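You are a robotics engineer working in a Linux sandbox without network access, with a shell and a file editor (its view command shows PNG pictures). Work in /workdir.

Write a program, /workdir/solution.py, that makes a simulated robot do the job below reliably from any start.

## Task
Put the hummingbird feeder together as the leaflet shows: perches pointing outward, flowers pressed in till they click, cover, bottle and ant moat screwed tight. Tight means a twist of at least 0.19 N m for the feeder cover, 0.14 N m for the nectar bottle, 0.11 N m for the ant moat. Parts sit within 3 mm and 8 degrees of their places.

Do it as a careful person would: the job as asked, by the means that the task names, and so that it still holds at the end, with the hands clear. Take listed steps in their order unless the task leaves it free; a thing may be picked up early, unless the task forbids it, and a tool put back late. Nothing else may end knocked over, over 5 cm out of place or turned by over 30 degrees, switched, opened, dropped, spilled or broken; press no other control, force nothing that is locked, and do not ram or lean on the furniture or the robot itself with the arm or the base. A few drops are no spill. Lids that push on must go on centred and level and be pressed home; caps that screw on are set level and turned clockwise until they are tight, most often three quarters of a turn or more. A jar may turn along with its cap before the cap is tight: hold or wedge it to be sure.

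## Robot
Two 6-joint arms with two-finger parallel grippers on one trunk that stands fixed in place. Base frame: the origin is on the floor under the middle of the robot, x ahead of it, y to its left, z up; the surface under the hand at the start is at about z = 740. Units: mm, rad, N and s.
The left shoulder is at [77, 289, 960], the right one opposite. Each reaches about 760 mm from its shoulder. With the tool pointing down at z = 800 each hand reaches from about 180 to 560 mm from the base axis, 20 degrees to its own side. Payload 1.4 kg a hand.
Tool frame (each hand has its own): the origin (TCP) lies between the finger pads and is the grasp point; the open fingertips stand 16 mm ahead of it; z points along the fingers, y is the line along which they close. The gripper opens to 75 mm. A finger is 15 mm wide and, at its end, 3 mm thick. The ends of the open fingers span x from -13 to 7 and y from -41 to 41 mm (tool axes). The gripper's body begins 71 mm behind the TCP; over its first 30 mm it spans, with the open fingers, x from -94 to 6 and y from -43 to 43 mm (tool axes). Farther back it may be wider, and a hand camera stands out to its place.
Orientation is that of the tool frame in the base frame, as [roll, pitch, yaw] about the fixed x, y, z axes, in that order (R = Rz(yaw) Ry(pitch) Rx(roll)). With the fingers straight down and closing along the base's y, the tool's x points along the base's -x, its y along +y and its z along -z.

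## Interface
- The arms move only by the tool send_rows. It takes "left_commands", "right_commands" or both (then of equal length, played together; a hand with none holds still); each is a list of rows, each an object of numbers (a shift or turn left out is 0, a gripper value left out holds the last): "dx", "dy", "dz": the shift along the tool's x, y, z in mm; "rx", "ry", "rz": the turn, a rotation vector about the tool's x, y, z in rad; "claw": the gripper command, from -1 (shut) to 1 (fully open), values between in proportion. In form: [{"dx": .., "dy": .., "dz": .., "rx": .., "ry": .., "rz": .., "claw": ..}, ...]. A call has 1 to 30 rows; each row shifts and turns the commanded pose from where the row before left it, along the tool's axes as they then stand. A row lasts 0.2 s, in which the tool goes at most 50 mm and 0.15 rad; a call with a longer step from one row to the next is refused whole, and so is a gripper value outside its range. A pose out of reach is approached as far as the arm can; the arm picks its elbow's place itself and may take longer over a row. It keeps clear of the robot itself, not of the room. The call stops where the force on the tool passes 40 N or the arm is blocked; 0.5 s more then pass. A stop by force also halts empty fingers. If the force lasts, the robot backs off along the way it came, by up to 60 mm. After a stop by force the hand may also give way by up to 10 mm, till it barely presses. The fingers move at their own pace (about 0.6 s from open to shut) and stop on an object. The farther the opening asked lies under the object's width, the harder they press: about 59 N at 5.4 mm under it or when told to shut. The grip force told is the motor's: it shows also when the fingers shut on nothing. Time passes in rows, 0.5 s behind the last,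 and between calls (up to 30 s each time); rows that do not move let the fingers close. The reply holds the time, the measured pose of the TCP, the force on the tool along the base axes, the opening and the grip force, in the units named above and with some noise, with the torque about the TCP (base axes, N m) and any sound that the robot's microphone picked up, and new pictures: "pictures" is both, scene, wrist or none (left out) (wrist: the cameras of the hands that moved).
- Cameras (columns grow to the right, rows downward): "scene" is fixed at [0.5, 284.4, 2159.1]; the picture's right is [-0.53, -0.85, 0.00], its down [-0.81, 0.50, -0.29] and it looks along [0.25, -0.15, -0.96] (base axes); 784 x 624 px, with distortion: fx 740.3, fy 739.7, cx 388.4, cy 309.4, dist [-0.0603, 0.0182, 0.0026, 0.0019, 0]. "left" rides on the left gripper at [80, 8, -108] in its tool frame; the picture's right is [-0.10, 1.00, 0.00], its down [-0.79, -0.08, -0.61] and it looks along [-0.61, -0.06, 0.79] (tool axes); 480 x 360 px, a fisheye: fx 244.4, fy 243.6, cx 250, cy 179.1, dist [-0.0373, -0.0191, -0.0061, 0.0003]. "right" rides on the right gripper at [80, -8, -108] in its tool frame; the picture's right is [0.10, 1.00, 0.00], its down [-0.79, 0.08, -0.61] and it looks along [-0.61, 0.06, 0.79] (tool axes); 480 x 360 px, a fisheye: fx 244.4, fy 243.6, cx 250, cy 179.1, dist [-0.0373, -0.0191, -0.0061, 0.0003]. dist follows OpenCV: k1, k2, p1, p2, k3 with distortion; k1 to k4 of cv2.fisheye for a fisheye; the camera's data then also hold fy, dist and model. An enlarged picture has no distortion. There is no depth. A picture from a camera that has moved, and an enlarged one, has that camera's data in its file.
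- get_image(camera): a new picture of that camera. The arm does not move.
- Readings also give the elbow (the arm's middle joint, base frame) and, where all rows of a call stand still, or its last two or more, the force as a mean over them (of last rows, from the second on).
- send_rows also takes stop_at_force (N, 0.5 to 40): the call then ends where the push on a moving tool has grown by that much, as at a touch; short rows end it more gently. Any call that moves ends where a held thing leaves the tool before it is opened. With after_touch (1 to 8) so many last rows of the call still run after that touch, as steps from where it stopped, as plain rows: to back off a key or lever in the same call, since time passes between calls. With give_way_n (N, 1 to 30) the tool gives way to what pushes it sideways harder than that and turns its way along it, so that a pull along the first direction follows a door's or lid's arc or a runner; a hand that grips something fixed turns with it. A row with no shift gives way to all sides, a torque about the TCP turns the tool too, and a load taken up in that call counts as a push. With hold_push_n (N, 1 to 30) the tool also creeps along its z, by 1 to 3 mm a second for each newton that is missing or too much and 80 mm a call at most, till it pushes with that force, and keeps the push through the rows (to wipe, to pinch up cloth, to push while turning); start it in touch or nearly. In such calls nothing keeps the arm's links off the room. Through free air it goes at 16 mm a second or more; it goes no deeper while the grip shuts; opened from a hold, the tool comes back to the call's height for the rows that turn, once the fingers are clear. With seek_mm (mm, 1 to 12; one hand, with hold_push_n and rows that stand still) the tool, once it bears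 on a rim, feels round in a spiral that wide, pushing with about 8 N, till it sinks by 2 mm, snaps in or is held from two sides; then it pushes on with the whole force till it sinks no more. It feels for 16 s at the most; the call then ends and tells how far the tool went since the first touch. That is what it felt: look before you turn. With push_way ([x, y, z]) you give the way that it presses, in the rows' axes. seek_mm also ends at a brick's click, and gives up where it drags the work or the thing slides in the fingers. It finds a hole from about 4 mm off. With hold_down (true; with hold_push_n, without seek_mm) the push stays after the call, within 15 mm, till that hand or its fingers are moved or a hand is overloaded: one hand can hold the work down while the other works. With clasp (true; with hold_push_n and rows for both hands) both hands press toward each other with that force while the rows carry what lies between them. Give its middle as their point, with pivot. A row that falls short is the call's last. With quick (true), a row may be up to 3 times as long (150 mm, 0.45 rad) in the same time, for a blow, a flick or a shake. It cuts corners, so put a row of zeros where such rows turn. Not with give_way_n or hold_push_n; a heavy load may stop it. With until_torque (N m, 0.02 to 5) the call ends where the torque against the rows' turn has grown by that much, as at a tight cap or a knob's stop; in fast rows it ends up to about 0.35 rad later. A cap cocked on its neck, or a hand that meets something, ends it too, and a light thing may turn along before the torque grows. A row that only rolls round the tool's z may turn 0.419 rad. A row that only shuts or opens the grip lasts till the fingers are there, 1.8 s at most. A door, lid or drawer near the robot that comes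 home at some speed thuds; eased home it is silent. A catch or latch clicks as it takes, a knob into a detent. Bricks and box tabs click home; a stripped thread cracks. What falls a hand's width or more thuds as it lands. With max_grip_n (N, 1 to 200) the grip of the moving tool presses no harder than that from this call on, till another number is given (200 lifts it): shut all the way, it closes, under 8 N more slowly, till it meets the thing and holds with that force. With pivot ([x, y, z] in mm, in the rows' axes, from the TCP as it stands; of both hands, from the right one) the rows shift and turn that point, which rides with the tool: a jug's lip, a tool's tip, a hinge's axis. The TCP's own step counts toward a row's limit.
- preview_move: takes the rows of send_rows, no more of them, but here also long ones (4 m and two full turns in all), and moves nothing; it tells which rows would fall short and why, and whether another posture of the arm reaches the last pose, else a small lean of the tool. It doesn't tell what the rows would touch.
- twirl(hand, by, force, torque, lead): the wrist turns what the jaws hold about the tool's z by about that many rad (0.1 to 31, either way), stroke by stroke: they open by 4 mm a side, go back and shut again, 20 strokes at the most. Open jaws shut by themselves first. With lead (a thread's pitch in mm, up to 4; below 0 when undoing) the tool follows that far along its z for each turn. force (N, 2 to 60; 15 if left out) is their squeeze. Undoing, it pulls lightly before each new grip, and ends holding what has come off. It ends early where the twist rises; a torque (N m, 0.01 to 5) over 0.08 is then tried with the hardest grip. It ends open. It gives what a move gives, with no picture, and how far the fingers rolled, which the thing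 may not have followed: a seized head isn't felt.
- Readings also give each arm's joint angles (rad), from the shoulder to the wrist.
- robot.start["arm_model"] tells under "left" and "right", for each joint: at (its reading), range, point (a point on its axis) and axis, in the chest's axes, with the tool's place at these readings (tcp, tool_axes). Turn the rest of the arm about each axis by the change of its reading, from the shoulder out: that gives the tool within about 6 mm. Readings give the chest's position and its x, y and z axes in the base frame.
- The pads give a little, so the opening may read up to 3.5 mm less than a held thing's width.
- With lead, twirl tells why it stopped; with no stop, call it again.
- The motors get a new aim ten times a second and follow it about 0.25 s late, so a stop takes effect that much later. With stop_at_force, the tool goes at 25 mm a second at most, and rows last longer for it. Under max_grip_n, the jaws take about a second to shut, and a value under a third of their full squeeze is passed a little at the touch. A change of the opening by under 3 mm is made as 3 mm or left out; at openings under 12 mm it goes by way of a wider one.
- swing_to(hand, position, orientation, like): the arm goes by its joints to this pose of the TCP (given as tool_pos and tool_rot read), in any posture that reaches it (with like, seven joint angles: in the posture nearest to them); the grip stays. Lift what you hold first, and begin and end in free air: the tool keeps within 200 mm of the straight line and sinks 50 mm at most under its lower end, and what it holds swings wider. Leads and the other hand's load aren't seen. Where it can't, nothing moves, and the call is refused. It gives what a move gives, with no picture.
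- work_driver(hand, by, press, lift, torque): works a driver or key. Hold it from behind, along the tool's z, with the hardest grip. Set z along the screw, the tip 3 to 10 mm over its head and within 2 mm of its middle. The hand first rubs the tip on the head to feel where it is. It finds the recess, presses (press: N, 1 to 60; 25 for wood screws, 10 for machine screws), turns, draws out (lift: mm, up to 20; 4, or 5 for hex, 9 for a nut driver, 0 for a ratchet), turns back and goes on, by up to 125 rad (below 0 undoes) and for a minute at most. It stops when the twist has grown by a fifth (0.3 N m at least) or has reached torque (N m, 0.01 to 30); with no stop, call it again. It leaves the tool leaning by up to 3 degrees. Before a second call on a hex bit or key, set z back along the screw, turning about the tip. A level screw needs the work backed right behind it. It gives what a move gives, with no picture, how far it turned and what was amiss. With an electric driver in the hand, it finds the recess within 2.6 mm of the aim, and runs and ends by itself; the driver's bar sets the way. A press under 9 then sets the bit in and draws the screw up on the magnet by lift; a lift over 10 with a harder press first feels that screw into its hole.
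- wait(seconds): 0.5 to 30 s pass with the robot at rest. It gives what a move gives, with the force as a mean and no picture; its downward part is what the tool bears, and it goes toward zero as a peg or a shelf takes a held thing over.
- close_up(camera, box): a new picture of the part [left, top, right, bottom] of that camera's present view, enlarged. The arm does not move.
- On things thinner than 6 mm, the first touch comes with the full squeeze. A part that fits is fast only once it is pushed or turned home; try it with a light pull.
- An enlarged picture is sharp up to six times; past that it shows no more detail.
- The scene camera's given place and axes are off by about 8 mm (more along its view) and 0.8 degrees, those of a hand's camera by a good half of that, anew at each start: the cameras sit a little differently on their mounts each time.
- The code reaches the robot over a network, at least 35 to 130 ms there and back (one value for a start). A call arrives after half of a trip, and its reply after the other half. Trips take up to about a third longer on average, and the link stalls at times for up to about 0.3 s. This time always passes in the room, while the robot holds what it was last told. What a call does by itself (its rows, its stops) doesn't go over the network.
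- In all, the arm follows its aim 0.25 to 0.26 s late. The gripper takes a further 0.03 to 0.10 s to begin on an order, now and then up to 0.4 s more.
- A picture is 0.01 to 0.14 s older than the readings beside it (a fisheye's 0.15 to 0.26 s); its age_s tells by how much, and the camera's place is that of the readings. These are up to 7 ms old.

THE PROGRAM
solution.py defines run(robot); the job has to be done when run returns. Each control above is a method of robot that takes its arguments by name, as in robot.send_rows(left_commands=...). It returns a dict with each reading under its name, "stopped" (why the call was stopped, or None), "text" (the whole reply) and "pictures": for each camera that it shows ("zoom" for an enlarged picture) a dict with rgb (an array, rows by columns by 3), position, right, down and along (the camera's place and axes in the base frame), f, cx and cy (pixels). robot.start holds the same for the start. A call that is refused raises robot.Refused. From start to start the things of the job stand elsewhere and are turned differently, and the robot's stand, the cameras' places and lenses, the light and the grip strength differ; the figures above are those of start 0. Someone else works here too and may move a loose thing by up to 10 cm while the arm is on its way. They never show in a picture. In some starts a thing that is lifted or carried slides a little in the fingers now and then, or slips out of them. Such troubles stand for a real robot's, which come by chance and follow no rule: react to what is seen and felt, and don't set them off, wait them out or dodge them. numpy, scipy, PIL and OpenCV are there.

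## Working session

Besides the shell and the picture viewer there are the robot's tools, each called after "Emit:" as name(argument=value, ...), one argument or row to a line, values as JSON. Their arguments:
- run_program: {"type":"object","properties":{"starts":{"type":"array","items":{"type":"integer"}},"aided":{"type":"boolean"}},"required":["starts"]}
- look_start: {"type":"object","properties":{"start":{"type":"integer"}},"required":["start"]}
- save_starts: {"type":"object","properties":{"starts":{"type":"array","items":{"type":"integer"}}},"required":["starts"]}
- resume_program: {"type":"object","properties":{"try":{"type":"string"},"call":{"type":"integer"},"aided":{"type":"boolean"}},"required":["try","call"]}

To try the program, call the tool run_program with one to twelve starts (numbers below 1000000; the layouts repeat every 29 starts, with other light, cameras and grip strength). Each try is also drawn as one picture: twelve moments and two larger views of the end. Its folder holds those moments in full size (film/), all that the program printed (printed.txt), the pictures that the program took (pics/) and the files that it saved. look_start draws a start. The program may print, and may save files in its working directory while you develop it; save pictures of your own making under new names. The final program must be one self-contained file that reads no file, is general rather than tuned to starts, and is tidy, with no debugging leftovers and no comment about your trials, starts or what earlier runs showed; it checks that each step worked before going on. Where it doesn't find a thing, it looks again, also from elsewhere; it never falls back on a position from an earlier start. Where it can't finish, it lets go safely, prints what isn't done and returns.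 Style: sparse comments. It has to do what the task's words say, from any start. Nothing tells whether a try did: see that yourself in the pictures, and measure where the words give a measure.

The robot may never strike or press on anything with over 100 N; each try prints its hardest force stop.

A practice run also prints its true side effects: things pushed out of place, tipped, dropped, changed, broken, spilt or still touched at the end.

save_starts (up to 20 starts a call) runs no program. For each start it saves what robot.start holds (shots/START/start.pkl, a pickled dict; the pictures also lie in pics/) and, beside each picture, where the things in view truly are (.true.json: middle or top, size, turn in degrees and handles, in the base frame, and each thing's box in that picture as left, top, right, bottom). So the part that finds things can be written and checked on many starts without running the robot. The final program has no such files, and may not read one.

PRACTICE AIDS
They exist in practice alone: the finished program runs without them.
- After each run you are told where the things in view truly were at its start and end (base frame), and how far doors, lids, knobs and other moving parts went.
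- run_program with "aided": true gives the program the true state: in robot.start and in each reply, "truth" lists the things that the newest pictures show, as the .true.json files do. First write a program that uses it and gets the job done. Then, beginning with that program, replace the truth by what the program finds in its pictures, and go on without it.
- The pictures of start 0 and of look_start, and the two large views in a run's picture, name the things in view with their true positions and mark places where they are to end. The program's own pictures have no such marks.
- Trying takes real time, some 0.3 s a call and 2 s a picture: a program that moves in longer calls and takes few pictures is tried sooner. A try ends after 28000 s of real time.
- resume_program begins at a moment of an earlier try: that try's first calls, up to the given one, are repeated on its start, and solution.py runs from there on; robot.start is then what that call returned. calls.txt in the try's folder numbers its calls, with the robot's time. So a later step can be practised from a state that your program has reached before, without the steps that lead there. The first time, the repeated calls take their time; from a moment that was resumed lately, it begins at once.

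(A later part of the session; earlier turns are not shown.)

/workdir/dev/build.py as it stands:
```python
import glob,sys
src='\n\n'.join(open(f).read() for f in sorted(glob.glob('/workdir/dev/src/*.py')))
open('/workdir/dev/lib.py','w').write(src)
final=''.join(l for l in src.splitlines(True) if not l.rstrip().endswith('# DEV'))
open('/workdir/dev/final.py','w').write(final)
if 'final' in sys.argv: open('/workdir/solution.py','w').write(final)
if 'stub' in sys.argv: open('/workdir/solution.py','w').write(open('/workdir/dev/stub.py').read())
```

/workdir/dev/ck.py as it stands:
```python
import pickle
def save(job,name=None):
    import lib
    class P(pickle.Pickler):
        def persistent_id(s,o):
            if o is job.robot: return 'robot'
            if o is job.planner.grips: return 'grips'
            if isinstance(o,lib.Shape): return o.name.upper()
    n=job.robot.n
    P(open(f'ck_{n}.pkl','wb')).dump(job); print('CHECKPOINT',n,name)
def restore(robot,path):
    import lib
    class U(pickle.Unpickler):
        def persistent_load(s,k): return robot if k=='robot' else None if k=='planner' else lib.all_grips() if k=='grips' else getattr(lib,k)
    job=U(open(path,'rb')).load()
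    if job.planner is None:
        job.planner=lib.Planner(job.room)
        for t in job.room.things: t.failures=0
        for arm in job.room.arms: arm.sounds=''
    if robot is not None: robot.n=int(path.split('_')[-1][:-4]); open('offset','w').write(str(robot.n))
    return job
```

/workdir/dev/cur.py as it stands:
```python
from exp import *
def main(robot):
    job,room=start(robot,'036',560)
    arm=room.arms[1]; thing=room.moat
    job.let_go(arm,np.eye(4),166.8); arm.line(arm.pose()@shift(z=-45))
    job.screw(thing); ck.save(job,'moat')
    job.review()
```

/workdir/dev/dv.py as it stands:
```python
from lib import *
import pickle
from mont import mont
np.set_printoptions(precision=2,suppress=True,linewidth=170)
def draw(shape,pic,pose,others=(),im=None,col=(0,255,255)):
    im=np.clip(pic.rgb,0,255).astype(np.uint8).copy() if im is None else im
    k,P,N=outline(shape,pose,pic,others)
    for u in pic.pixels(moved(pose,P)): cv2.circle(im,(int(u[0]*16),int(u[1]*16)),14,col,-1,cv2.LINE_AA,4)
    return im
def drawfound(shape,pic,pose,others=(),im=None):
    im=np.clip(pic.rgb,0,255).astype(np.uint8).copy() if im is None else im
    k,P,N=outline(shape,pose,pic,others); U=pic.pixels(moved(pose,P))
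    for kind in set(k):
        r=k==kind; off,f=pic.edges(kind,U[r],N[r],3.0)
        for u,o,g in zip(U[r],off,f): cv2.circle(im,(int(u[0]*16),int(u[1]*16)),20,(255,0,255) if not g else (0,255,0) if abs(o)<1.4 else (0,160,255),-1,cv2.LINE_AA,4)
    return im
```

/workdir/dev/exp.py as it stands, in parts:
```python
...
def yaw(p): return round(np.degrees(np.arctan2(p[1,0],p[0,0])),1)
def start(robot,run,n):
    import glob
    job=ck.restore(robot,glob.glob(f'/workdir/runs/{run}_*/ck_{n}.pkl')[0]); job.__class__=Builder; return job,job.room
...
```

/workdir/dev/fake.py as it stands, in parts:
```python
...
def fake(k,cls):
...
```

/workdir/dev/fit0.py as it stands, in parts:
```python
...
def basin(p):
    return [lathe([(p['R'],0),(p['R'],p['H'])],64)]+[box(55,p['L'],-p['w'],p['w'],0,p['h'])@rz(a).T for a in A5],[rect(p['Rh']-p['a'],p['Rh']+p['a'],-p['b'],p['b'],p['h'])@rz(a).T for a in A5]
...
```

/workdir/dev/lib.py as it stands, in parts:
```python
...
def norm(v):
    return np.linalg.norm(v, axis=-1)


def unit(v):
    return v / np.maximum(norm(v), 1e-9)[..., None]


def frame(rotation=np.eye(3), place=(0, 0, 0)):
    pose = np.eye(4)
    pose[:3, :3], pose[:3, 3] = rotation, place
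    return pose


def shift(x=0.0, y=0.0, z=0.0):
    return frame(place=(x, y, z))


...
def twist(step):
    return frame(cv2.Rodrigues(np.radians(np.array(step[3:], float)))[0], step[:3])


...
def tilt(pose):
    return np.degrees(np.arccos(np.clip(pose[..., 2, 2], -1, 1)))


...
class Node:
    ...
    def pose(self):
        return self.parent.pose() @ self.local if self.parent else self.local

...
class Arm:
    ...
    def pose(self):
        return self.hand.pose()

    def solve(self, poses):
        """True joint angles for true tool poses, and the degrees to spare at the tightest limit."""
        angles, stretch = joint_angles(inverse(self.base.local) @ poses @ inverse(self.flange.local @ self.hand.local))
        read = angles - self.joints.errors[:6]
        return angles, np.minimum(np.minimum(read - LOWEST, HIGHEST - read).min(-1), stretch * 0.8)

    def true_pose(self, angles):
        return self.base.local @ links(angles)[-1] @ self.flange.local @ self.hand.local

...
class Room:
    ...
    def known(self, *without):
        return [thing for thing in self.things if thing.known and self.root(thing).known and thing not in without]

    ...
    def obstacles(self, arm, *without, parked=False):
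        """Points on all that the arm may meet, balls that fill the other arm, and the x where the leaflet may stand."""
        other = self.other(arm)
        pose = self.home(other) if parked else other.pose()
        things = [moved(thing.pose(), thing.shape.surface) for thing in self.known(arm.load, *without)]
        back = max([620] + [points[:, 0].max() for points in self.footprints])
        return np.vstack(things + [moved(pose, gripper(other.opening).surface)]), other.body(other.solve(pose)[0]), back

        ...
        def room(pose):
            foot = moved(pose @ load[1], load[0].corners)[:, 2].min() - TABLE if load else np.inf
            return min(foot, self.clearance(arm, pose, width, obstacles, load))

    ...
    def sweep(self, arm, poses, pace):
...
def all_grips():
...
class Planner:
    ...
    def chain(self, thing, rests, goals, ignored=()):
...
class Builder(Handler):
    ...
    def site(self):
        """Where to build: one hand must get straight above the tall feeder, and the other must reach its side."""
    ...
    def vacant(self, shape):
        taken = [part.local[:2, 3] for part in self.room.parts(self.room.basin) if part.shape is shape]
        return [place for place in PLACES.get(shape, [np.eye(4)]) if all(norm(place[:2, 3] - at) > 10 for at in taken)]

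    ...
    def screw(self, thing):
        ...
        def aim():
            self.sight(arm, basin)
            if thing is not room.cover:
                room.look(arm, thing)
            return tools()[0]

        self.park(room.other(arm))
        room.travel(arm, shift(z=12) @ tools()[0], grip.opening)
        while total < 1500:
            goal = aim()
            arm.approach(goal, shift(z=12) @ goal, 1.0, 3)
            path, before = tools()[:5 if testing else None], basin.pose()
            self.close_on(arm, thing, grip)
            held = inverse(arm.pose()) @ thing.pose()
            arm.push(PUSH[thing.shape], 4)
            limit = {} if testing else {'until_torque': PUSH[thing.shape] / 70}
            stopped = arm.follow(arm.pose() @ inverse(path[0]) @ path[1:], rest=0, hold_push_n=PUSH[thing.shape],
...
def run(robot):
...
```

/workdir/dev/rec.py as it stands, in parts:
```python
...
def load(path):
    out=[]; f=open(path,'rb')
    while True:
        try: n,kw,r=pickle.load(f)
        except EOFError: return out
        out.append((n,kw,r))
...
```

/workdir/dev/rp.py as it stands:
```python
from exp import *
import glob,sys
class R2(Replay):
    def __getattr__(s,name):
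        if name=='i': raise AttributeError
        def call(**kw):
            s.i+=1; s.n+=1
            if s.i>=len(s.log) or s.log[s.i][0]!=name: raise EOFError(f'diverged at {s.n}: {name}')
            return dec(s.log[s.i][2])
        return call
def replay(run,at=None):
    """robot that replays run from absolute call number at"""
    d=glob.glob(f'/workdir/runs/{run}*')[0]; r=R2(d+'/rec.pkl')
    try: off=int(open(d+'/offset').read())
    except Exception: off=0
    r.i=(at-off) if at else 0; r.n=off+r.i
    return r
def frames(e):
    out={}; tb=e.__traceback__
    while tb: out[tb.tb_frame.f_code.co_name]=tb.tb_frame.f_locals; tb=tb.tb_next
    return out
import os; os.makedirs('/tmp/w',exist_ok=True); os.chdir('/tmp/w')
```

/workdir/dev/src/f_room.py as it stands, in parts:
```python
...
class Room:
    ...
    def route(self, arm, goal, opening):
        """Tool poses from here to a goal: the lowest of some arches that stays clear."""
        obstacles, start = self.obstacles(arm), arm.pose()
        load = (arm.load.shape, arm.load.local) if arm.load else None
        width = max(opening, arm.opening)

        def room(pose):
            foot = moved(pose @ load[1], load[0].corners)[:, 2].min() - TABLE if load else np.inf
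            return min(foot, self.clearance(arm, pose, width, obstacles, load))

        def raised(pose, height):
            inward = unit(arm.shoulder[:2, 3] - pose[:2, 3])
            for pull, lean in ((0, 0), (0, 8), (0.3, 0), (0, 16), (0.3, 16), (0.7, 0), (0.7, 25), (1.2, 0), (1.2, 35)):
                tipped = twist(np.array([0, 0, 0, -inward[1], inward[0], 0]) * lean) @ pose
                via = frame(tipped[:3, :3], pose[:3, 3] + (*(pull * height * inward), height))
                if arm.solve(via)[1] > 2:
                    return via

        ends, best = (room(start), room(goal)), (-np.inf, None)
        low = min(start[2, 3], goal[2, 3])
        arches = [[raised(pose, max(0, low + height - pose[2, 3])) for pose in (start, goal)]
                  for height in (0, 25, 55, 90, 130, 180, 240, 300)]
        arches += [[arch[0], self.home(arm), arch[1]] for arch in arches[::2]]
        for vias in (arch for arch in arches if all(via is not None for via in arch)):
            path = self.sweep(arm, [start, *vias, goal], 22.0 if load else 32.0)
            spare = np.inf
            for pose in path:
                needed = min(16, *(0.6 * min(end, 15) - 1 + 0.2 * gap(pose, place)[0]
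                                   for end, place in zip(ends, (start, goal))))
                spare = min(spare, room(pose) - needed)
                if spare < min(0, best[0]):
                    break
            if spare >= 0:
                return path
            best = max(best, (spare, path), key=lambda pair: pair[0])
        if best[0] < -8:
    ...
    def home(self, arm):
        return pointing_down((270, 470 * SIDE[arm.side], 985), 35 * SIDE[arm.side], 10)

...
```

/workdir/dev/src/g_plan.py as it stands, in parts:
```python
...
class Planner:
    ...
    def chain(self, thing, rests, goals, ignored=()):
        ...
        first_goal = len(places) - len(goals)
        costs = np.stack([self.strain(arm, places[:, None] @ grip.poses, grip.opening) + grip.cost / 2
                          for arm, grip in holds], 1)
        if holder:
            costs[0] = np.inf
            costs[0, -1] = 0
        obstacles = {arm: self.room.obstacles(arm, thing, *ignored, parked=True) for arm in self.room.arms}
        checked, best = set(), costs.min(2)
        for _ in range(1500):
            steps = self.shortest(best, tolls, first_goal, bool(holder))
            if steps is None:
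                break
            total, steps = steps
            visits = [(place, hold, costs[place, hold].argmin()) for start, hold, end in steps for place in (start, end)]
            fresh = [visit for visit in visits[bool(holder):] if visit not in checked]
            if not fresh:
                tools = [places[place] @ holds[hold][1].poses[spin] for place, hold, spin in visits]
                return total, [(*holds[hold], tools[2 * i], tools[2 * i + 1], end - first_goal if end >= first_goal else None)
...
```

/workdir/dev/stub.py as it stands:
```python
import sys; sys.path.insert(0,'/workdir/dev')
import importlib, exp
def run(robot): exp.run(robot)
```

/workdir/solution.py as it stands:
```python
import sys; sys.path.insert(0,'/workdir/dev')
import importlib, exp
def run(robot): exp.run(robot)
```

```bash
cd /workdir/dev; cat > t12.py <<'E'
from rp import *
import cur
try: cur.main(replay('037'))
except Setback as e:
    L=frames(e)['route']; room=L['self']; arm=L['arm']
    print(L['start'][:3,3],arm.solve(L['start']),L['goal'][:3,3],arm.solve(L['goal']),L['ends'],L['best'][0])
    for arch in L['arches'][:8]:
        print([None if v is None else (v[:3,3].round(),round(180-tilt(v))) for v in arch])
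        if all(v is not None for v in arch): print('   ',*np.array([L['room'](p) for p in room.sweep(arm,[L['start'],*arch,L['goal']],32.)]).round().astype(int))
E
python t12.py
```

```text
[ 262.28 -159.74  972.37] (array([ 67.61,  -4.97, 128.13,  67.86,  70.95, 100.93]), np.float64(13.335872892883216)) [ 305.15 -183.06  979.72] (array([  32.31,   -2.98,  107.71,   75.55,   -0.2 , -117.5 ]), np.float64(4.235954068799302)) (np.float64(14.5817657964798), np.float64(9.921059925934951)) -9.462392544300037
[(array([ 262., -160.,  972.]), 72), (array([ 305., -183.,  980.]), 0)]
    12 10 7 7 7 8 9 10 11 13 12 11 9 8 8 7 7 6 5 3 1 -1 -3 -4 -5 -5 -4 -1 -2 -2 -2 4 10
[(array([ 262., -160.,  997.]), 72), (array([ 305., -183.,  997.]), 0)]
    21 16 14 13 12 10 10 11 12 13 14 15 16 16 17 15 13 12 11 10 9 8 7 6 3 1 -1 -2 -2 3 6 7 8 10 10
[(array([ 262., -160., 1027.]), 72), (array([ 305., -183., 1027.]), 8)]
    22 25 25 25 25 25 25 24 24 25 25 25 25 25 25 25 25 25 25 25 25 25 22 20 18 15 12 8 6 8 12 16 23 23 14 10
[None, (array([ 305., -183., 1062.]), 16)]
[None, None]
[None, None]
[None, None]
[None, None]
```

```bash
cd /workdir/dev; python - <<'E'
p='src/f_room.py'; s=open(p).read()
a=s.index("        def raised(pose, height):"); b=s.index("            path = self.sweep(arm, [start, *vias, goal]")
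s=s[:a]+'''        def raised(pose, height):
            inward = unit(arm.shoulder[:2, 3] - pose[:2, 3])
            for pull, lean in ((0, 0), (0, 8), (0, -8), (0.3, 0), (0, 16), (0, -16), (0.3, 16), (0.7, 0), (0.7, 25), (1.2, 0), (1.2, 35)):
                tipped = twist(np.array([0, 0, 0, -inward[1], inward[0], 0]) * lean) @ pose
                via = frame(tipped[:3, :3], pose[:3, 3] + (*(pull * height * inward), height))
                if arm.solve(via)[1] > 2:
                    return via
            return raised(pose, height - 20) if height > 20 else pose

        def detours():
            low, chance = min(start[2, 3], goal[2, 3]), np.random.default_rng(0)
            arches = []
            for height in (0, 25, 55, 90, 130, 180, 240, 300):
                arches.append([raised(pose, max(0, low + height - pose[2, 3])) for pose in (start, goal)])
                yield arches[-1]
            for first, last in arches[::2]:
                yield first, self.home(arm), last
            for first, last in arches * 25:
                middle = arm.true_pose(arm.solve(np.array([first, last]))[0].mean(0) + chance.normal(0, 22, 6))
                if best[0] < -3 and arm.solve(middle)[1] > 4:
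                    yield first, middle, last

        ends, best = (room(start), room(goal)), (-np.inf, None)
        for vias in detours():
'''+s[b:]
s=s.replace('''"""Tool poses from here to a goal: the lowest of some arches that stays clear."""''','''"""Tool poses from here to a goal: the lowest of some arches that stays clear, or else a detour."""''')
open(p,'w').write(s)
E
python build.py; cat > t12.py <<'E'
from rp import *
import cur
try: cur.main(replay('037'))
except EOFError as e: print(e, np.array([p[:3,3] for p in frames(e)['follow']['path']])[::4].round().tolist())
E
python t12.py
```

```text
diverged at 564: send_rows [[263.0, -158.0, 997.0], [254.0, -178.0, 1018.0], [245.0, -198.0, 1019.0], [242.0, -212.0, 1025.0], [247.0, -221.0, 1033.0], [259.0, -224.0, 1039.0], [275.0, -218.0, 1045.0], [292.0, -204.0, 1051.0], [305.0, -183.0, 1062.0]]
```

Emit:
resume_program(
  try="036_start0",
  call=560,
)

```text
start 0: the program ran to its end; ended at 1148 s after 83 calls; force stops 0; side effects: none; picture: runs/039_start0/film.png
truly, at the start (base frame, mm): feeder basin middle [478.0, -58.0, 754.0], turned 28.0 degrees; perch middle [257.0, 315.0, 746.0], turned 84.0 degrees; perch middle [253.0, 96.0, 746.0], turned -163.0 degrees; perch middle [328.0, 168.0, 754.0], turned -70.0 degrees; perch middle [314.0, -17.0, 746.0], turned 77.0 degrees; perch middle [562.0, 385.0, 746.0], turned 41.0 degrees; feeder cover middle [332.0, -322.0, 756.0], turned 85.0 degrees; feeding flower middle [482.0, 348.0, 750.0], turned -105.0 degrees; feeding flower middle [545.0, 152.0, 750.0], turned 124.0 degrees; feeding flower middle [277.0, 367.0, 750.0], turned 63.0 degrees; feeding flower middle [244.0, -76.0, 750.0], turned 86.0 degrees; feeding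 flower middle [531.0, 212.0, 750.0], turned 172.0 degrees; nectar bottle middle [539.0, -229.0, 827.0], turned -28.0 degrees; ant moat middle [548.0, -431.0, 762.0], turned -108.0 degrees; drying board middle [400.0, 240.0, 750.0], turned -90.0 degrees; bottle block middle [563.0, -311.0, 755.0], turned -98.0 degrees
truly, at the end (base frame, mm): feeder basin middle [315.0, -179.0, 754.0], turned -148.0 degrees; perch middle [257.0, 315.0, 746.0], turned 84.0 degrees; perch middle [402.0, -217.0, 757.0], turned -22.0 degrees; perch middle [328.0, 168.0, 754.0], turned -70.0 degrees; perch middle [312.0, -274.0, 757.0], turned -94.0 degrees; perch middle [230.0, -206.0, 757.0], turned -165.0 degrees; feeder cover middle [318.0, -183.0, 776.0], turned -68.0 degrees; feeding flower middle [321.0, -227.0, 776.0], turned 94.0 degrees; feeding flower middle [545.0, 152.0, 750.0], turned 124.0 degrees; feeding flower middle [361.0, -194.0, 776.0], turned 110.0 degrees; feeding flower middle [342.0, -146.0, 776.0], turned -66.0 degrees; feeding flower middle [290.0, -149.0, 776.0], turned -6.0 degrees; nectar bottle middle [318.0, -183.0, 860.0], turned 52.0 degrees; ant moat middle [318.0, -183.0, 970.0], turned 168.0 degrees; bottle block middle [563.0, -311.0, 755.0], turned -98.0 degrees; drying board middle [400.0, 240.0, 750.0], turned -90.0 degrees
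cpu 26 calls 643 Traceback (most recent call last):
  File "/workdir/dev/exp.py", line 11, in run
    try: msg=cur.main(robot)
             ~~~~~~~~^^^^^^^
  File "/workdir/dev/cur.py", line 6, in main
    job.screw(thing); ck.save(job,'moat')
    ~~~~~~~~~^^^^^^^
  File "/workdir/dev/lib.py", line 1830, in screw
    raise Setback(f'the {thing.shape.name} does not get tight')
lib.Setback: the moat does not get tight
```

```bash
cd /workdir/dev; ./lg "" 900 
```

```text
 look 566 right basin True [31.39 0. 0.74 25.31] [ 298.8 -185. 753.7] 0.1
 look 567 right moat True [ 4.93 0. 0.83 33. ] [ 306.2 -182.4 969.6] 1.2
 gripped 570 moat 43.9 44.2 [-1.9, -2.1, -1.3]
 refind 575 [ 0.75 91.32 -0.59]
 stroke 575 217.5 False Mz 0.03 slip -0.3 height 164.4 [ 308.43 -182.73] 
 look 578 right basin True [ 4.54 0. 0.99 49.3 ] [ 303.5 -184.1 753.8] 0.1
 look 579 right moat True [ 3.69 0. 0.81 35.28] [ 309.6 -181.8 969.7] 0.7
 gripped 581 moat 43.9 44.2 [-2.9, -2.5, 0.4]
 refind 586 [ 0.76 98.18 0.14]
 stroke 586 217.5 False Mz 0.06 slip 0.0 height 165.3 [ 308.83 -182.13] 
 look 589 right basin True [ 7.16 0. 0.99 48.62] [ 303.8 -183.9 753.8] 0.1
 look 590 right moat True [ 1.73 0. 0.77 32.49] [ 310. -181.7 969.5] 0.8
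 gripped 593 moat 43.9 44.2 [2.7, 2.0, 5.0]
 refind 598 [ 0.76 96.41 0.01]
 stroke 598 217.5 False Mz 0.08 slip 0.1 height 165.3 [ 309.27 -182.14] 
 look 601 right basin True [ 5.33 0. 1. 48.51] [ 304.3 -184.1 753.8] 0.1
 look 602 right moat True [ 2.84 0. 0.82 40.88] [ 310.4 -181.9 969. ] 0.8
 gripped 604 moat 44.2 44.2 [2.1, -0.1, 1.1]
 refind 609 [ 0.74 89.33 0.09]
 stroke 609 217.5 False Mz 0.07 slip 1.4 height 164.2 [ 311.26 -183.22] 
 look 612 right basin True [ 3.92 0. 0.98 47.37] [ 306.2 -184.7 753.8] 0.1
 look 613 right moat True [ 1.51 0. 0.8 35.99] [ 312.2 -182.8 968.5] 0.7
 gripped 615 moat 44.2 44.2 [2.6, 0.5, 1.7]
 refind 620 [ 0.76 96.74 0.32]
 stroke 620 217.5 False Mz 0.05 slip 0.3 height 163.8 [ 311.85 -183.33] 
 look 623 right basin True [ 4.45 0. 0.99 47.54] [ 306.8 -185.1 753.9] 0.1
 look 624 right moat True [ 3.03 0. 0.82 37.41] [ 313.2 -183.4 967.8] 1.1
 gripped 626 moat 43.9 44.2 [1.3, -0.2, 0.6]
 refind 631 [ 0.75 90.95 0.89]
 stroke 631 217.5 False Mz 0.05 slip 2.0 height 162.6 [ 314.91 -184.06] 
 look 634 right basin True [ 6.07 0. 0.99 45.98] [ 309.8 -185.5 753.7] 0.0
 look 635 right moat True [ 2.59 0. 0.81 37.1 ] [ 316.1 -184.2 967.1] 0.8
 gripped 637 moat 44.2 44.2 [0.5, 0.4, -0.2]
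 refind 642 [ 0.75 97.37 0.02]
 stroke 642 135.0 True Mz -0.07 slip 2.7 height 163.0 [ 317.29 -185.35] 
Traceback (most recent call last):
 File "/workdir/dev/exp.py", line 11, in run
 try: msg=cur.main(robot)
 ~~~~~~~~^^^^^^^
 File "/workdir/dev/cur.py", line 6, in main
 job.screw(thing); ck.save(job,'moat')
 ~~~~~~~~~^^^^^^^
 File "/workdir/dev/lib.py", line 1830, in screw
 raise Setback(f'the {thing.shape.name} does not get tight')
lib.Setback: the moat does not get tight
```

```bash
cd /workdir/dev; sed -i 's/while total < 1500:/while total < 3000:/' src/i_feeder.py; python build.py
cat > cur.py <<'E'
from exp import *
import lib
def main(robot): lib.run(robot)
E
cat > sm.py <<'E'
import sys,glob,re
runs=sorted(glob.glob('/workdir/runs/*'))
sel=runs[-int(sys.argv[1]):] if len(sys.argv[1])<3 else [r for r in runs if any(r.split('/')[-1].startswith(a) for a in sys.argv[1:])]
for d in sel:
    L=open(d+'/log.txt').read().split('\n'); out=[]
    for l in L:
        w=l.split()
        if not w: continue
        if w[0]=='SETBACK': out.append('\n  !'+' '.join(w[1:])[:110]+'\n  ')
        elif w[0]=='plan': out.append(f"{w[2][0]}{l.count('main')+l.count('rod')+l.count('petals')+l.count('neck')}")
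        elif w[0]=='CHECKPOINT': out.append(f'[{w[1]}]')
        elif w[0]=='stroke': out.append('s' if w[3]=='False' else 'S')
        elif w[0]=='tight': out.append('T'+re.findall(r'-?\d+\.?\d*',l)[3])
        elif w[0]=='down': out.append('v')
        elif w[0]=='pushed': out.append('*' if 'heard' in l else '.')
        elif w[0] in('Not','The') or 'Error' in l: out.append('\n  '+l[:200])
    print(d.split('/')[-1],' '.join(out).replace('v v','vv').replace('s s','ss').replace('s s','ss'))
E
```

```text
(no output)
```

Emit:
run_program(
  starts=[1,2,3],
  aided=true,
)

```text
start 1: the program ran to its end; ended at 539 s after 366 calls; force stops 0; side effects: none; picture: runs/040_start1/film.png
truly, at the start (base frame, mm): feeder basin middle [540.0, -44.0, 754.0], turned -79.0 degrees; perch middle [387.0, 34.0, 746.0], turned -84.0 degrees; perch middle [340.0, 139.0, 746.0], turned -39.0 degrees; perch middle [581.0, 466.0, 746.0], turned 72.0 degrees; perch middle [328.0, -68.0, 746.0], turned 144.0 degrees; perch middle [621.0, 138.0, 746.0], turned 39.0 degrees; feeder cover middle [390.0, -247.0, 756.0], turned -70.0 degrees; feeding flower middle [368.0, 414.0, 750.0], turned -27.0 degrees; feeding flower middle [410.0, 189.0, 762.0], turned -44.0 degrees; feeding flower middle [408.0, -86.0, 750.0], turned -88.0 degrees; feeding flower middle [340.0, 260.0, 750.0], turned -147.0 degrees; feeding flower middle [522.0, -178.0, 750.0], turned 88.0 degrees; nectar bottle middle [694.0, -297.0, 768.0], turned 33.0 degrees; ant moat middle [502.0, -474.0, 762.0], turned -124.0 degrees; drying board middle [450.0, 240.0, 750.0], turned -90.0 degrees; bottle block middle [599.0, -362.0, 755.0], turned -83.0 degrees
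truly, at the end (base frame, mm): feeder basin middle [365.0, -145.0, 754.0], turned -97.0 degrees; perch middle [387.0, 34.0, 746.0], turned -84.0 degrees; perch middle [340.0, 139.0, 746.0], turned -39.0 degrees; perch middle [581.0, 466.0, 746.0], turned 72.0 degrees; perch middle [467.0, -297.0, 746.0], turned -119.0 degrees; perch middle [621.0, 138.0, 746.0], turned 39.0 degrees; feeder cover middle [371.0, -145.0, 776.0], turned -36.0 degrees; feeding flower middle [368.0, 414.0, 750.0], turned -27.0 degrees; feeding flower middle [410.0, 189.0, 762.0], turned -44.0 degrees; feeding flower middle [485.0, -388.0, 750.0], turned -140.0 degrees; feeding flower middle [340.0, 260.0, 750.0], turned -147.0 degrees; feeding flower middle [522.0, -178.0, 750.0], turned 88.0 degrees; nectar bottle middle [694.0, -297.0, 768.0], turned 33.0 degrees; ant moat middle [502.0, -474.0, 762.0], turned -124.0 degrees; drying board middle [450.0, 240.0, 750.0], turned -90.0 degrees; bottle block middle [599.0, -362.0, 755.0], turned -83.0 degrees
cpu 54 calls 366 None

start 2: the program ran to its end; ended at 604 s after 358 calls; force stops 0; side effects: none; picture: runs/040_start2/film.png
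truly, at the start (base frame, mm): feeder basin middle [472.0, 32.0, 754.0], turned -151.0 degrees; perch middle [329.0, 561.0, 746.0], turned 121.0 degrees; perch middle [248.0, 433.0, 746.0], turned -118.0 degrees; perch middle [269.0, 97.0, 746.0], turned -57.0 degrees; perch middle [565.0, 274.0, 746.0], turned 23.0 degrees; perch middle [265.0, 196.0, 746.0], turned 51.0 degrees; feeder cover middle [343.0, -212.0, 756.0], turned -105.0 degrees; feeding flower middle [516.0, 442.0, 750.0], turned 45.0 degrees; feeding flower middle [253.0, 367.0, 750.0], turned 100.0 degrees; feeding flower middle [491.0, 506.0, 750.0], turned -52.0 degrees; feeding flower middle [519.0, 183.0, 750.0], turned -19.0 degrees; feeding flower middle [315.0, 244.0, 750.0], turned 2.0 degrees; nectar bottle middle [587.0, -176.0, 768.0], turned 91.0 degrees; ant moat middle [377.0, -377.0, 762.0], turned 106.0 degrees; bottle block middle [509.0, -165.0, 755.0], turned -94.0 degrees; drying board middle [400.0, 340.0, 750.0], turned -90.0 degrees
truly, at the end (base frame, mm): feeder basin middle [295.0, -152.0, 754.0], turned 159.0 degrees; perch middle [248.0, 433.0, 746.0], turned -118.0 degrees; perch middle [326.0, -73.0, 757.0], turned 69.0 degrees; perch middle [317.0, -245.0, 757.0], turned -75.0 degrees; perch middle [384.0, -163.0, 757.0], turned -3.0 degrees; feeder cover middle [293.0, -158.0, 776.0], turned -109.0 degrees; feeding flower middle [516.0, 442.0, 750.0], turned 45.0 degrees; feeding flower middle [253.0, 367.0, 750.0], turned 100.0 degrees; feeding flower middle [491.0, 506.0, 750.0], turned -52.0 degrees; feeding flower middle [519.0, 183.0, 750.0], turned -19.0 degrees; feeding flower middle [315.0, 244.0, 750.0], turned 2.0 degrees; nectar bottle middle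 [587.0, -176.0, 768.0], turned 91.0 degrees; ant moat middle [377.0, -377.0, 762.0], turned 106.0 degrees; drying board middle [400.0, 340.0, 750.0], turned -90.0 degrees
cpu 52 calls 358 None

start 3: the program ran to its end; ended at 540 s after 310 calls; force stops 0; side effects: none; picture: runs/040_start3/film.png
truly, at the start (base frame, mm): feeder basin middle [545.0, 0.0, 754.0], turned -90.0 degrees; perch middle [366.0, 279.0, 746.0], turned -19.0 degrees; perch middle [640.0, 473.0, 746.0], turned 113.0 degrees; perch middle [343.0, 202.0, 746.0], turned 143.0 degrees; perch middle [614.0, 144.0, 746.0], turned 140.0 degrees; perch middle [649.0, 220.0, 746.0], turned 55.0 degrees; feeder cover middle [401.0, -197.0, 756.0], turned -78.0 degrees; feeding flower middle [372.0, 381.0, 750.0], turned -173.0 degrees; feeding flower middle [415.0, 465.0, 750.0], turned 140.0 degrees; feeding flower middle [404.0, -51.0, 750.0], turned 143.0 degrees; feeding flower middle [425.0, 407.0, 752.0], turned 114.0 degrees; feeding flower middle [580.0, 240.0, 750.0], turned 75.0 degrees; nectar bottle middle [566.0, -159.0, 768.0], turned -80.0 degrees; ant moat middle [436.0, -380.0, 762.0], turned -127.0 degrees; bottle block middle [615.0, -256.0, 755.0], turned -92.0 degrees; drying board middle [500.0, 290.0, 750.0], turned -90.0 degrees
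truly, at the end (base frame, mm): feeder basin middle [370.0, 55.0, 754.0], turned 94.0 degrees; perch middle [398.0, -30.0, 757.0], turned -69.0 degrees; perch middle [640.0, 473.0, 746.0], turned 113.0 degrees; perch middle [412.0, 253.0, 746.0], turned -132.0 degrees; perch middle [288.0, 103.0, 757.0], turned 148.0 degrees; perch middle [295.0, -4.0, 757.0], turned -140.0 degrees; feeder cover middle [364.0, 54.0, 776.0], turned -126.0 degrees; feeding flower middle [372.0, 381.0, 750.0], turned -173.0 degrees; feeding flower middle [415.0, 465.0, 750.0], turned 140.0 degrees; feeding flower middle [330.0, -106.0, 750.0], turned 0.0 degrees; feeding flower middle [425.0, 407.0, 752.0], turned 114.0 degrees; feeding flower middle [580.0, 240.0, 750.0], turned 75.0 degrees; nectar bottle middle [566.0, -159.0, 768.0], turned -80.0 degrees; ant moat middle [436.0, -380.0, 762.0], turned -127.0 degrees; drying board middle [500.0, 290.0, 750.0], turned -90.0 degrees
cpu 42 calls 310 None
```

```bash
cd /workdir/dev; python sm.py 3
```

```text
040_start1 [51] c1 c1 p1 p1 f1 f1 b1 b1 c1 c1 vv s S 
  !178 the feeder is not where it was
   
  !224 the feeder is not where it was
   
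  !263 the feeder is not where it was
   
  Not finished: a basin was not found. Not fitted: cover, perch, perch, perch, perch, perch, flower, flower, flower, flower, flower, bottle, moat
040_start2 [68] c1 c1 c1 b1 b1 c1 c1 vv vv s S 
  !175 the basin is not where it was
   S s T19.88 [208] p1 p1 vv . [246] p1 p1 vv . 
  !267 the perch did not go home
   p2 p1 p1 vv . [309] p2 p2 p1 p1 vv . [347] 
  !347 no way was found to take the perch to its place
   
  !348 no way was found to take the perch to its place
   
  !349 no way was found to take the perch to its place
   
  !350 no way was found to take the perch to its place
   
  !351 no way was found to take the perch to its place
   
  !352 no way was found to take the perch to its place
   
  !353 no way was found to take the perch to its place
   
  !354 no way was found to take the perch to its place
   
  Not finished: no way was found to take the perch to its place. Not fitted: perch, perch, flower, flower, flower, flower, flower, bottle, moat
040_start3 [56] f1 f1 b1 b1 c1 c1 vv s S s T20.5 [149] p1 
  !151 the perch is not where it was
   p1 p1 p1 
  !168 the basin is not where it was
   p1 p1 p1 vv . [223] p1 p1 vv . [256] p2 p2 p1 p1 vv . [299] 
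  !299 no way was found to take the perch to its place
   
  !300 no way was found to take the perch to its place
   
  !301 no way was found to take the perch to its place
   
  !302 no way was found to take the perch to its place
   
  !303 no way was found to take the perch to its place
   
  !304 no way was found to take the perch to its place
   
  !305 no way was found to take the perch to its place
   
  !306 no way was found to take the perch to its place
   
  Not finished: no way was found to take the perch to its place. Not fitted: perch, perch, flower, flower, flower, flower, flower, bottle, moat
```

```bash
cd /workdir/runs; for d in 039_start0 040_start1 040_start2 040_start3; do echo $d $(stat -c %y $d/solution.py $d/ck_*.pkl $d/log.txt $d/film.png 2>/dev/null| cut -c12-19 | sort); done; cd ../dev; ./lg 040_start1 | sed -n '/vv/,$p' | head -0; ./lg 040_start1 | awk '/stroke/{f=1} f' | head -50
```

```text
039_start0 00:00:00 18:24:56 18:30:23
040_start1 00:00:00 18:35:10 18:37:09 18:47:51
040_start2 00:00:00 18:35:10 18:37:34 18:43:12 18:44:40 18:47:11 18:48:41 18:49:06
040_start3 00:00:00 18:35:10 18:37:10 18:40:53 18:44:08 18:45:17 18:47:04 18:47:22
 stroke 156 217.5 False Mz 0.08 slip 0.0 height 21.4 [ 366.05 -118.88] 
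 look 159 right basin True [ 6.27 0. 0.94 58.25] [ 363.5 -114.2 753.6] 0.0
 gripped 162 cover 37.1 36 [0.4, 1.1, 3.7]
 refind 167 [ 1. 65.99 -1.26]
 stroke 167 142.5 True Mz -0.12 slip -0.0 height 18.0 [ 366.19 -118.89] 
 look 169 right basin True [351.32 10. 0.82 36.15] [ 353.1 -112. 753.8] 0.1
 gripped 173 cover 37.1 36 [2.6, 2.9, 4.3]
 refind 178 [ 0.62 13.39 -15.17]
Setback: the feeder is not where it was
SETBACK 178 the feeder is not where it was
 discover right basin [ 366. -128. 758.] [ 0.58 10.02 -1.27] False
 discover scene basin [ 362. -119. 758.] [ 0.65 28.56 8.1 ] False
 discover right basin [ 350. -131. 758.] [ 0.68 33.78 -0.9 ] False
 discover scene basin [ 363. -111. 758.] [ 0.67 26.55 7.16] False
 discover right basin [ 348. -128. 758.] [ 0.71 40.23 -0.91] False
 discover scene basin [389. -97. 758.] [ 0.67 19.46 2.88] False
 discover right basin [ 369. -120. 758.] [ 0.68 45.84 -0.97] False
 discover scene basin [ 351. -111. 758.] [ 0.65 21.74 7.27] False
 discover right basin [ 349. -137. 758.] [ 0.55 0.2 -1.92] False
 discover scene basin [ 362. -120. 758.] [ 0.65 27.97 8.04] False
 discover scene basin [ 362. -120. 758.] [ 0.65 27.7 8.24] False
 discover right basin [ 370. -152. 758.] [ 0.85 61.89 1.31] True
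 look 216 right basin True [22.2 0. 0.95 57.44] [ 366.2 -119. 753.8] 0.1
 gripped 219 cover 37.1 36 [1.7, 0.5, 8.2]
 refind 224 [ 0.48 -13.93 -4.49]
Setback: the feeder is not where it was
SETBACK 224 the feeder is not where it was
 discover right basin [ 371. -138. 758.] [ 0.59 10.95 -6.28] False
 discover scene basin [ 368. -131. 758.] [ 0.65 29.4 9.61] False
 discover right basin [ 357. -142. 758.] [ 0.72 44.71 -1.3 ] False
 discover scene basin [ 367. -120. 758.] [ 0.66 24.05 9.18] False
 discover right basin [ 354. -138. 758.] [ 0.69 30.27 -1.09] False
 discover scene basin [ 400. -121. 758.] [ 0.61 10.51 10.15] False
 discover right basin [ 373. -131. 758.] [ 0.67 43.29 -1.73] False
 discover scene basin [ 351. -119. 758.] [ 0.66 19.55 8.44] False
 discover right basin [ 353. -148. 758.] [ 0.58 9.29 -2.11] False
 discover scene basin [ 368. -131. 758.] [ 0.65 29.26 9.73] False
 discover right basin [ 369. -161. 758.] [ 0.79 64.2 -1.17] True
 look 256 right basin True [28.05 0. 0.91 62.26] [ 372.6 -132.8 753.7] 0.1
 gripped 258 cover 37.1 36 [-3.9, -3.2, 2.2]
 refind 263 [ 0.71 31.1 -1.57]
Setback: the feeder is not where it was
SETBACK 263 the feeder is not where it was
 discover right basin [ 368. -157. 758.] [ 0.62 18.63 -0.25] False
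 discover scene basin [ 369. -149. 758.] [ 0.66 32.06 10.35] False
 discover right basin [ 357. -160. 758.] [ 0.68 34.77 -1.96] False
 discover scene basin [ 369. -137. 758.] [ 0.6 11.1 8.79] False
 discover right basin [ 355. -154. 758.] [ 0.68 29.79 -3.95] False
 discover scene basin [ 402. -165. 758.] [ 0.67 22.33 10.28] False
 discover right basin [ 381. -144. 758.] [ 0.38 -43.26 2.78] False
```

```bash
cd /workdir/dev; cat > tr.py <<'E'
import sys,glob,numpy as np
from rec import load
def truths(run):
    d=glob.glob(f'/workdir/runs/{run}*')[0]; L=load(d+'/rec.pkl')
    try: off=int(open(d+'/offset').read())
    except Exception: off=0
    return [(i+off,r['truth']) for i,(n,k,r) in enumerate(L) if r.get('truth')]
if __name__=='__main__':
    run,name,a,b=sys.argv[1],sys.argv[2],int(sys.argv[3]),int(sys.argv[4]); last=None
    for n,T in truths(run):
        if a<=n<=b:
            s=[{k:v for k,v in t.items() if k not in('box','name','size','camera')} for t in T if name in t['name']] if len(sys.argv)>5 else [(t.get('middle'),t.get('turn',t.get('turned'))) for t in T if name in t['name']]
            if s!=last: print(n,s)
            last=s
E
python tr.py 040_start1 basin 150 152 x | cut -c1-600; python calls.py 040_start1 162 178 | cut -c1-40,120-330 | grep -v close
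```

```text
150 [{'centre': [367.0, -121.0, 754.0], 'yaw': -5.0, 'tilt': 0, 'foot_top_z': [740.0, 768.0]}]
162 send_ r 1 [0. 0. 0. 0. 0. 0.] {'max_1 53.9  
163 send_ r 4 [0. 0. 0. 0. 0. 0.] {'hold191701975]} > [ 368.1 -110.2  792.7] F [-6.6 -0.4 26.9] M [0.33 0.04 0.09] w 37.1 53.9  
164 send_ r 29 [ -1.7   7.5   1.4   0.6 3560336908, 0.9990163746104709], 'until_torque': 0.2857142857142857} > [ 364.8 -108.3  789.5] F [-2.5 -1.7  3.2] M [ 0.01 -0.07 -0.12] w 37.1 53.9 stopped in row 21 (right hand): the torque grew by the amount as
165 send_ r 4 [0. 0. 0. 0. 0. 0.] {'hold694034283]} > [ 364.9 -108.6  789.4] F [-1.9  0.4  5.6] M [-0.03 -0.01 -0.19] w 37.1 53.8  
166 send_ r 1 [0. 0. 0. 0. 0. 0.] {'max_56.2 0.0  
168 send_ r 23 [   0.6   -3.6   -4.5    06] w 56.2 0.2  
170 send_ r 9 [-14.6  -1.7  -1.6   0.4  6.2 0.0  
171 send_ r 8 [ 4.   2.7  0.3 -0.2  1.6 1  
172 send_ r 8 [ 1.2  0.3  0.2 -0.   0.4 1  
173 send_ r 1 [0. 0. 0. 0. 0. 0.] {'max_37.1 53.8  
174 send_ r 4 [0. 0. 0. 0. 0. 0.] {'hold93382952658]} > [ 358.6 -107.1  791.7] F [-6.2 -1.4 25.6] M [ 0.32 -0.01  0.15] w 37.1 53.8  
175 send_ r 4 [-0.4  1.3  0.6  0.3 -0.  63, 0.9992300635244509]} > [ 363.3 -106.6  789.5] F [ 0.6 -0.3 13.9] M [-0.05  0.72  0.31] w 37.1 53.5  
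176 send_ r 4 [0. 0. 0. 0. 0. 0.] {'hold2478186]} > [ 362.6 -108.5  791.1] F [1.2 0.4 0.1] M [-0.24 -0.03  0.14] w 37.1 52.7  
177 send_ r 1 [0. 0. 0. 0. 0. 0.] {'max_56.2 0.1  
```

```bash
cd /workdir/dev; sed -i "s/\[(t.get('middle'),t.get('turn',t.get('turned'))) for/[(*t['centre'],t['yaw'],t['tilt']) for/" tr.py; python tr.py 040_start1 basin 140 180; python calls.py 040_start1 p 400 159 167 169 178
```

```text
140 [(367.0, -121.0, 754.0, -5.0, 0)]
153 [(368.0, -121.0, 754.0, -5.0, 0)]
154 [(368.0, -120.0, 754.0, -6.0, 0)]
162 [(368.0, -121.0, 754.0, -6.0, 0)]
164 [(368.0, -121.0, 754.0, -5.0, 0)]
168 [(360.0, -120.0, 754.0, 1.0, 0)]
173 [(360.0, -119.0, 754.0, 1.0, 0)]
175 [(364.0, -119.0, 754.0, -15.0, 0)]
176 [(363.0, -121.0, 754.0, -18.0, 0)]
177 [(362.0, -122.0, 754.0, -18.0, 0)]
```

View /workdir/pics/m.png

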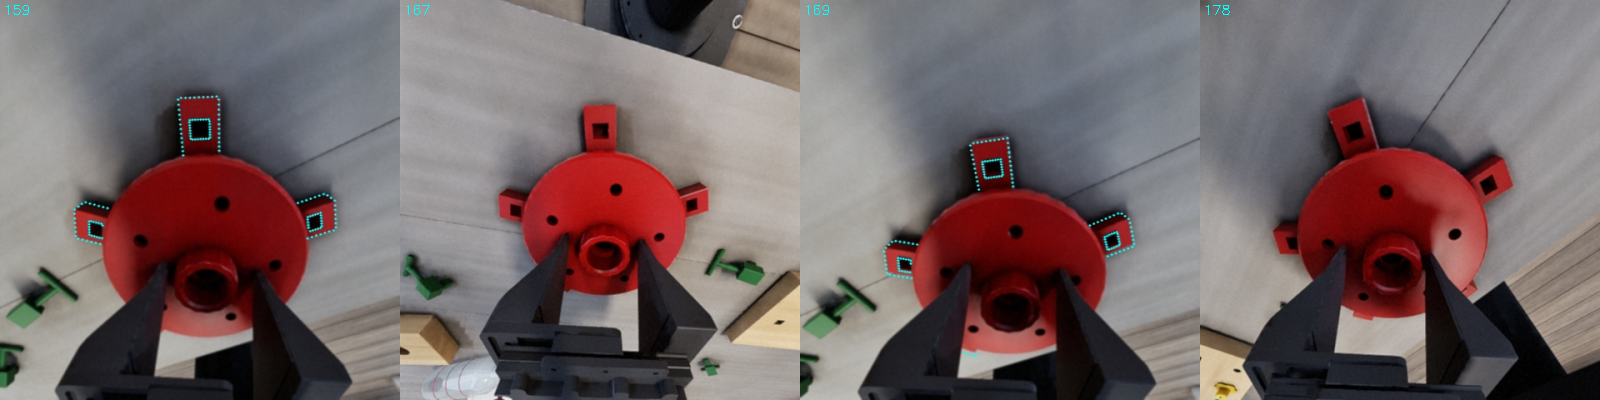

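```bash
cd /workdir/dev; cat > t14.py <<'E'
from rp import *
import time
for path in sys.argv[1:]:
    job=ck.restore(None,glob.glob('/workdir/runs/'+path)[0]); job.__class__=Builder; room=job.room; P=job.planner
    print(path,'basin',room.basin.pose()[:3,3].round(),'reserved',P.reserved,'back',room.obstacles(room.arms[0])[2])
    for t in room.things[6:11]:
        if t.fitted: continue
        print(' perch',t.known,t.middle().round(),tilt(t.pose()).round(),yaw(t.pose()))
        rests=P.rests(t)
        print('   to any rest',P.chain(t,[],rests)[0],len(rests))
        for pl in job.vacant(PERCH):
            g=room.basin.pose()@pl@shift(z=LUG_TOP); t0=time.time()
            print('   seat',g[:3,3].round(),yaw(g),P.chain(t,[],[(g,0)])[0],P.chain(t,rests,[(g,0)])[0],round(time.time()-t0,1))
E
python t14.py 040_start2/ck_347.pkl 040_start3/ck_299.pkl
```

```text
040_start2/ck_347.pkl basin [ 295. -162.  740.] reserved [ 293.44 -162.26] back 623.6690015286594
 perch True [255. 429. 746.] 27.0 -118.9
   to any rest 5.700315015673969 72
   seat [ 237. -114.  755.] 140.6 inf inf 0.4
   seat [ 232. -202.  755.] -147.4 inf inf 0.4
 perch True [338. 556. 746.] 27.0 120.7
   to any rest 5.701430730095084 72
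   seat [ 237. -114.  755.] 140.6 inf inf 0.4
   seat [ 232. -202.  755.] -147.4 inf inf 0.5
040_start3/ck_299.pkl basin [366.  56. 740.] reserved [364.44  56.89] back 679.0998863203667
 perch False [343. 205. 746.] 27.0 142.9
   to any rest 5.681556595267166 72
   seat [440.  61. 755.] 3.9 inf 13.868530423829808 0.3
   seat [384. 128. 755.] 75.9 10.298297299921602 10.298297299921602 0.4
 perch True [641. 477. 746.] 27.0 113.9
   to any rest inf 72
   seat [440.  61. 755.] 3.9 inf inf 0.1
   seat [384. 128. 755.] 75.9 inf inf 0.1
```

```bash
cd /workdir/dev; cat fake.py | cut -c1-220; cat truth.py | cut -c1-220; ls ../shots | tr '\n' ' '
```

```text
from exp import *
from truth import truth
class FR:
    n=0
    def __init__(s,k): s.start=pickle.load(open(f'/workdir/shots/{k}/start.pkl','rb'))
def fake(k,cls):
    job=cls(FR(k)); room=job.room
    for name,c,yaw,tl in truth(k):
        t=next((t for t in room.things if t.shape.name==name and not t.known),None)
        if t is None: continue
        way=turn(Z,yaw)@turn(Y,tl); p=t.shape.resting(way,c)
        if t.shape is BASIN: p=way.copy(); p[:3,3]=c[0],c[1],TABLE
        t.hang(None,p,np.eye(6)); t.known=True
    room.footprints=[t.corners() for t in room.known()]
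    return job
if __name__=='__main__':
    import lib
    g=all_grips(); lib.all_grips=lambda:g
    for k in range(29):
        job=fake(k,Builder); p,arm=job.site(); room=job.room
        near=[t.shape.name[:2] for t in room.known(room.basin,room.board,room.block) if norm(moved(t.pose(),t.shape.surface)[:,:2]-p).min()<FEEDER_RADIUS]
        d=job.dbg[arm.side]
        print(k,len(room.known()),arm.side,'cost %.1f'%d[0],d[1].round(),'free %.0f inside %.0f spare %.1f across %.0f reach %.0f'%d[2:],near)
import json,glob,numpy as np
NAMES={'feeder basin':'basin','perch':'perch','feeder cover':'cover','feeding flower':'flower','nectar bottle':'bottle','ant moat':'moat','drying board':'board','bottle block':'block'}
def truth(s):
    T={}
    for k in {s%29,s%29+29,s%29+58}:
        for f in glob.glob(f'/workdir/shots/{k}/pics/*.true.json'):
            for t in json.load(open(f))['things']:
                if t['name'] in NAMES: T[(NAMES[t['name']],*np.round(np.array(t['centre'])/8))]=(NAMES[t['name']],np.array(t['centre']),t['yaw'],t['tilt'])
    return list(T.values())
def compare(room,s):
    from lib import tilt
    T=truth(s); out=[]
    for t in room.things:
        if not t.known: out.append(t.shape.name+' MISSING'); continue
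        c=[q for q in T if q[0]==t.shape.name]
        if not c: continue
        q=min(c,key=lambda q:np.linalg.norm(q[1]-t.middle())); d=t.middle()-q[1]
        out.append('%s(%.0f,%.0f,%.0f|%.0f/%d)'%(t.shape.name[:2],*d,tilt(t.pose()),q[3]))
    return ' '.join(out)
if __name__=='__main__':
    import sys,ck
    for r in sys.argv[1:]:
        for d in sorted(glob.glob(f'/workdir/runs/{r}*')):
            p=sorted(glob.glob(d+'/ck_*.pkl'),key=lambda p:int(p.split('_')[-1][:-4]))[0]
            print(d.split('/')[-1],compare(ck.restore(None,p).room,int(d.split('start')[-1])))
0 1 10 11 12 13 14 15 16 17 18 19 2 20 21 22 23 24 25 26 27 28 29 3 30 4 5 58 6 7 8 9 
```

```bash
cd /workdir/dev; cat > t15.py <<'E'
from fake import *
import lib
g=all_grips(); lib.all_grips=lambda:g
for k in range(29):
    job=fake(k,Builder); room=job.room; P=job.planner; p=P.reserved=job.site(); bad=[]
    for t in room.known(room.board,room.block):
        rests=P.rests(t); c=P.chain(t,[],rests)[0]
        if c>9:
            a=min(room.arms,key=lambda a:norm(a.shoulder[:2,3]-t.middle()[:2])); o=t.middle()[:2]-a.shoulder[:2,3]
            bad.append('%s(%.0f %.0f r%.0f y%.0f t%.0f c%.0f)'%(t.shape.name[:2],*t.middle()[:2],norm(o),(yaw(t.pose())-np.degrees(np.arctan2(o[1],o[0]))+180)%360-180,tilt(t.pose()),c))
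    print(k,len(room.known()),p.round().astype(int),*bad)
E
OMP_NUM_THREADS=1 python t15.py
```

```text
Traceback (most recent call last):
  File "/workdir/dev/t15.py", line 7, in <module>
    rests=P.rests(t); c=P.chain(t,[],rests)[0]
                        ~~~~~~~^^^^^^^^^^^^
  File "/workdir/dev/lib.py", line 1318, in chain
    steps = self.shortest(best, tolls, first_goal, bool(holder))
  File "/workdir/dev/lib.py", line 1347, in shortest
    end = first_goal + reached[first_goal:].argmin()
                       ~~~~~~~~~~~~~~~~~~~~~~~~~~~^^
ValueError: attempt to get argmin of an empty sequence
```

```bash
cd /workdir/dev; python - <<'E'
p='src/g_plan.py'; s=open(p).read()
s=s.replace("        for _ in range(1500):\n","        for _ in range(1500 if goals else 0):\n")
open(p,'w').write(s)
E
python build.py; sed -i 's/room.known(room.board,room.block):/room.known(room.board,room.block,room.basin,room.cover):/' t15.py; OMP_NUM_THREADS=1 python t15.py
```

```text
0 16 [ 385 -142] bo(539 -229 r484 y-36 t0 cinf) pe(328 168 r299 y-44 t4 cinf)
1 16 [ 369 -221] fl(410 189 r367 y-26 t0 cinf)
2 16 [ 292 -162]
3 16 [ 384 -186] pe(640 473 r605 y96 t27 cinf) pe(649 220 r594 y63 t27 cinf)
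4 16 [ 382 -119] pe(670 199 r618 y-72 t27 cinf) pe(676 137 r637 y86 t27 cinf) fl(425 231 r371 y60 t50 cinf)
5 16 [ 337 -134] bo(594 -28 r599 y-157 t90 c11) pe(668 218 r614 y102 t27 cinf)
6 16 [302 -43]
7 16 [ 359 -127] pe(494 329 r435 y-3 t0 cinf)
8 16 [ 331 -105] pe(627 -39 r624 y-130 t27 c10)
9 16 [ 363 -125] pe(632 375 r577 y-90 t27 cinf)
10 16 [ 342 -137]
11 16 [ 293 -162]
12 16 [ 358 -123] pe(471 342 r413 y-6 t0 cinf)
13 16 [ 354 -153] pe(594 592 r609 y-87 t27 cinf)
14 16 [ 342 -133]
15 16 [ 403 -172] bo(581 -384 r528 y171 t90 cinf)
16 16 [ 413 -165] bo(693 5 r698 y-31 t90 c10) pe(685 172 r638 y-60 t27 cinf) pe(687 90 r661 y-64 t27 cinf)
17 16 [ 385 -114] fl(531 478 r504 y-105 t52 cinf) fl(663 144 r623 y127 t0 cinf)
18 16 [ 351 -133] bo(566 -263 r507 y-147 t90 cinf)
19 16 [ 338 -136]
20 16 [ 373 -131]
21 16 [ 337 -140] pe(681 92 r655 y35 t27 c10)
22 16 [ 420 -190] bo(736 -447 r692 y41 t90 c10) fl(679 240 r622 y119 t0 cinf)
23 15 [ 418 -188] bo(684 -93 r657 y-131 t90 c14) pe(766 248 r708 y38 t27 cinf) fl(473 212 r422 y-11 t39 cinf)
24 15 [ 349 -160] bo(678 -350 r620 y-96 t90 c10)
25 16 [ 373 -117] pe(652 107 r623 y109 t27 cinf) pe(639 -6 r649 y-150 t27 cinf)
26 16 [ 381 -123] bo(616 -395 r564 y157 t90 cinf)
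27 15 [ 416 -244] pe(620 488 r591 y117 t6 cinf)
28 16 [ 346 -128] bo(727 -461 r686 y-48 t90 c10) fl(630 -36 r628 y-36 t0 cinf)
```

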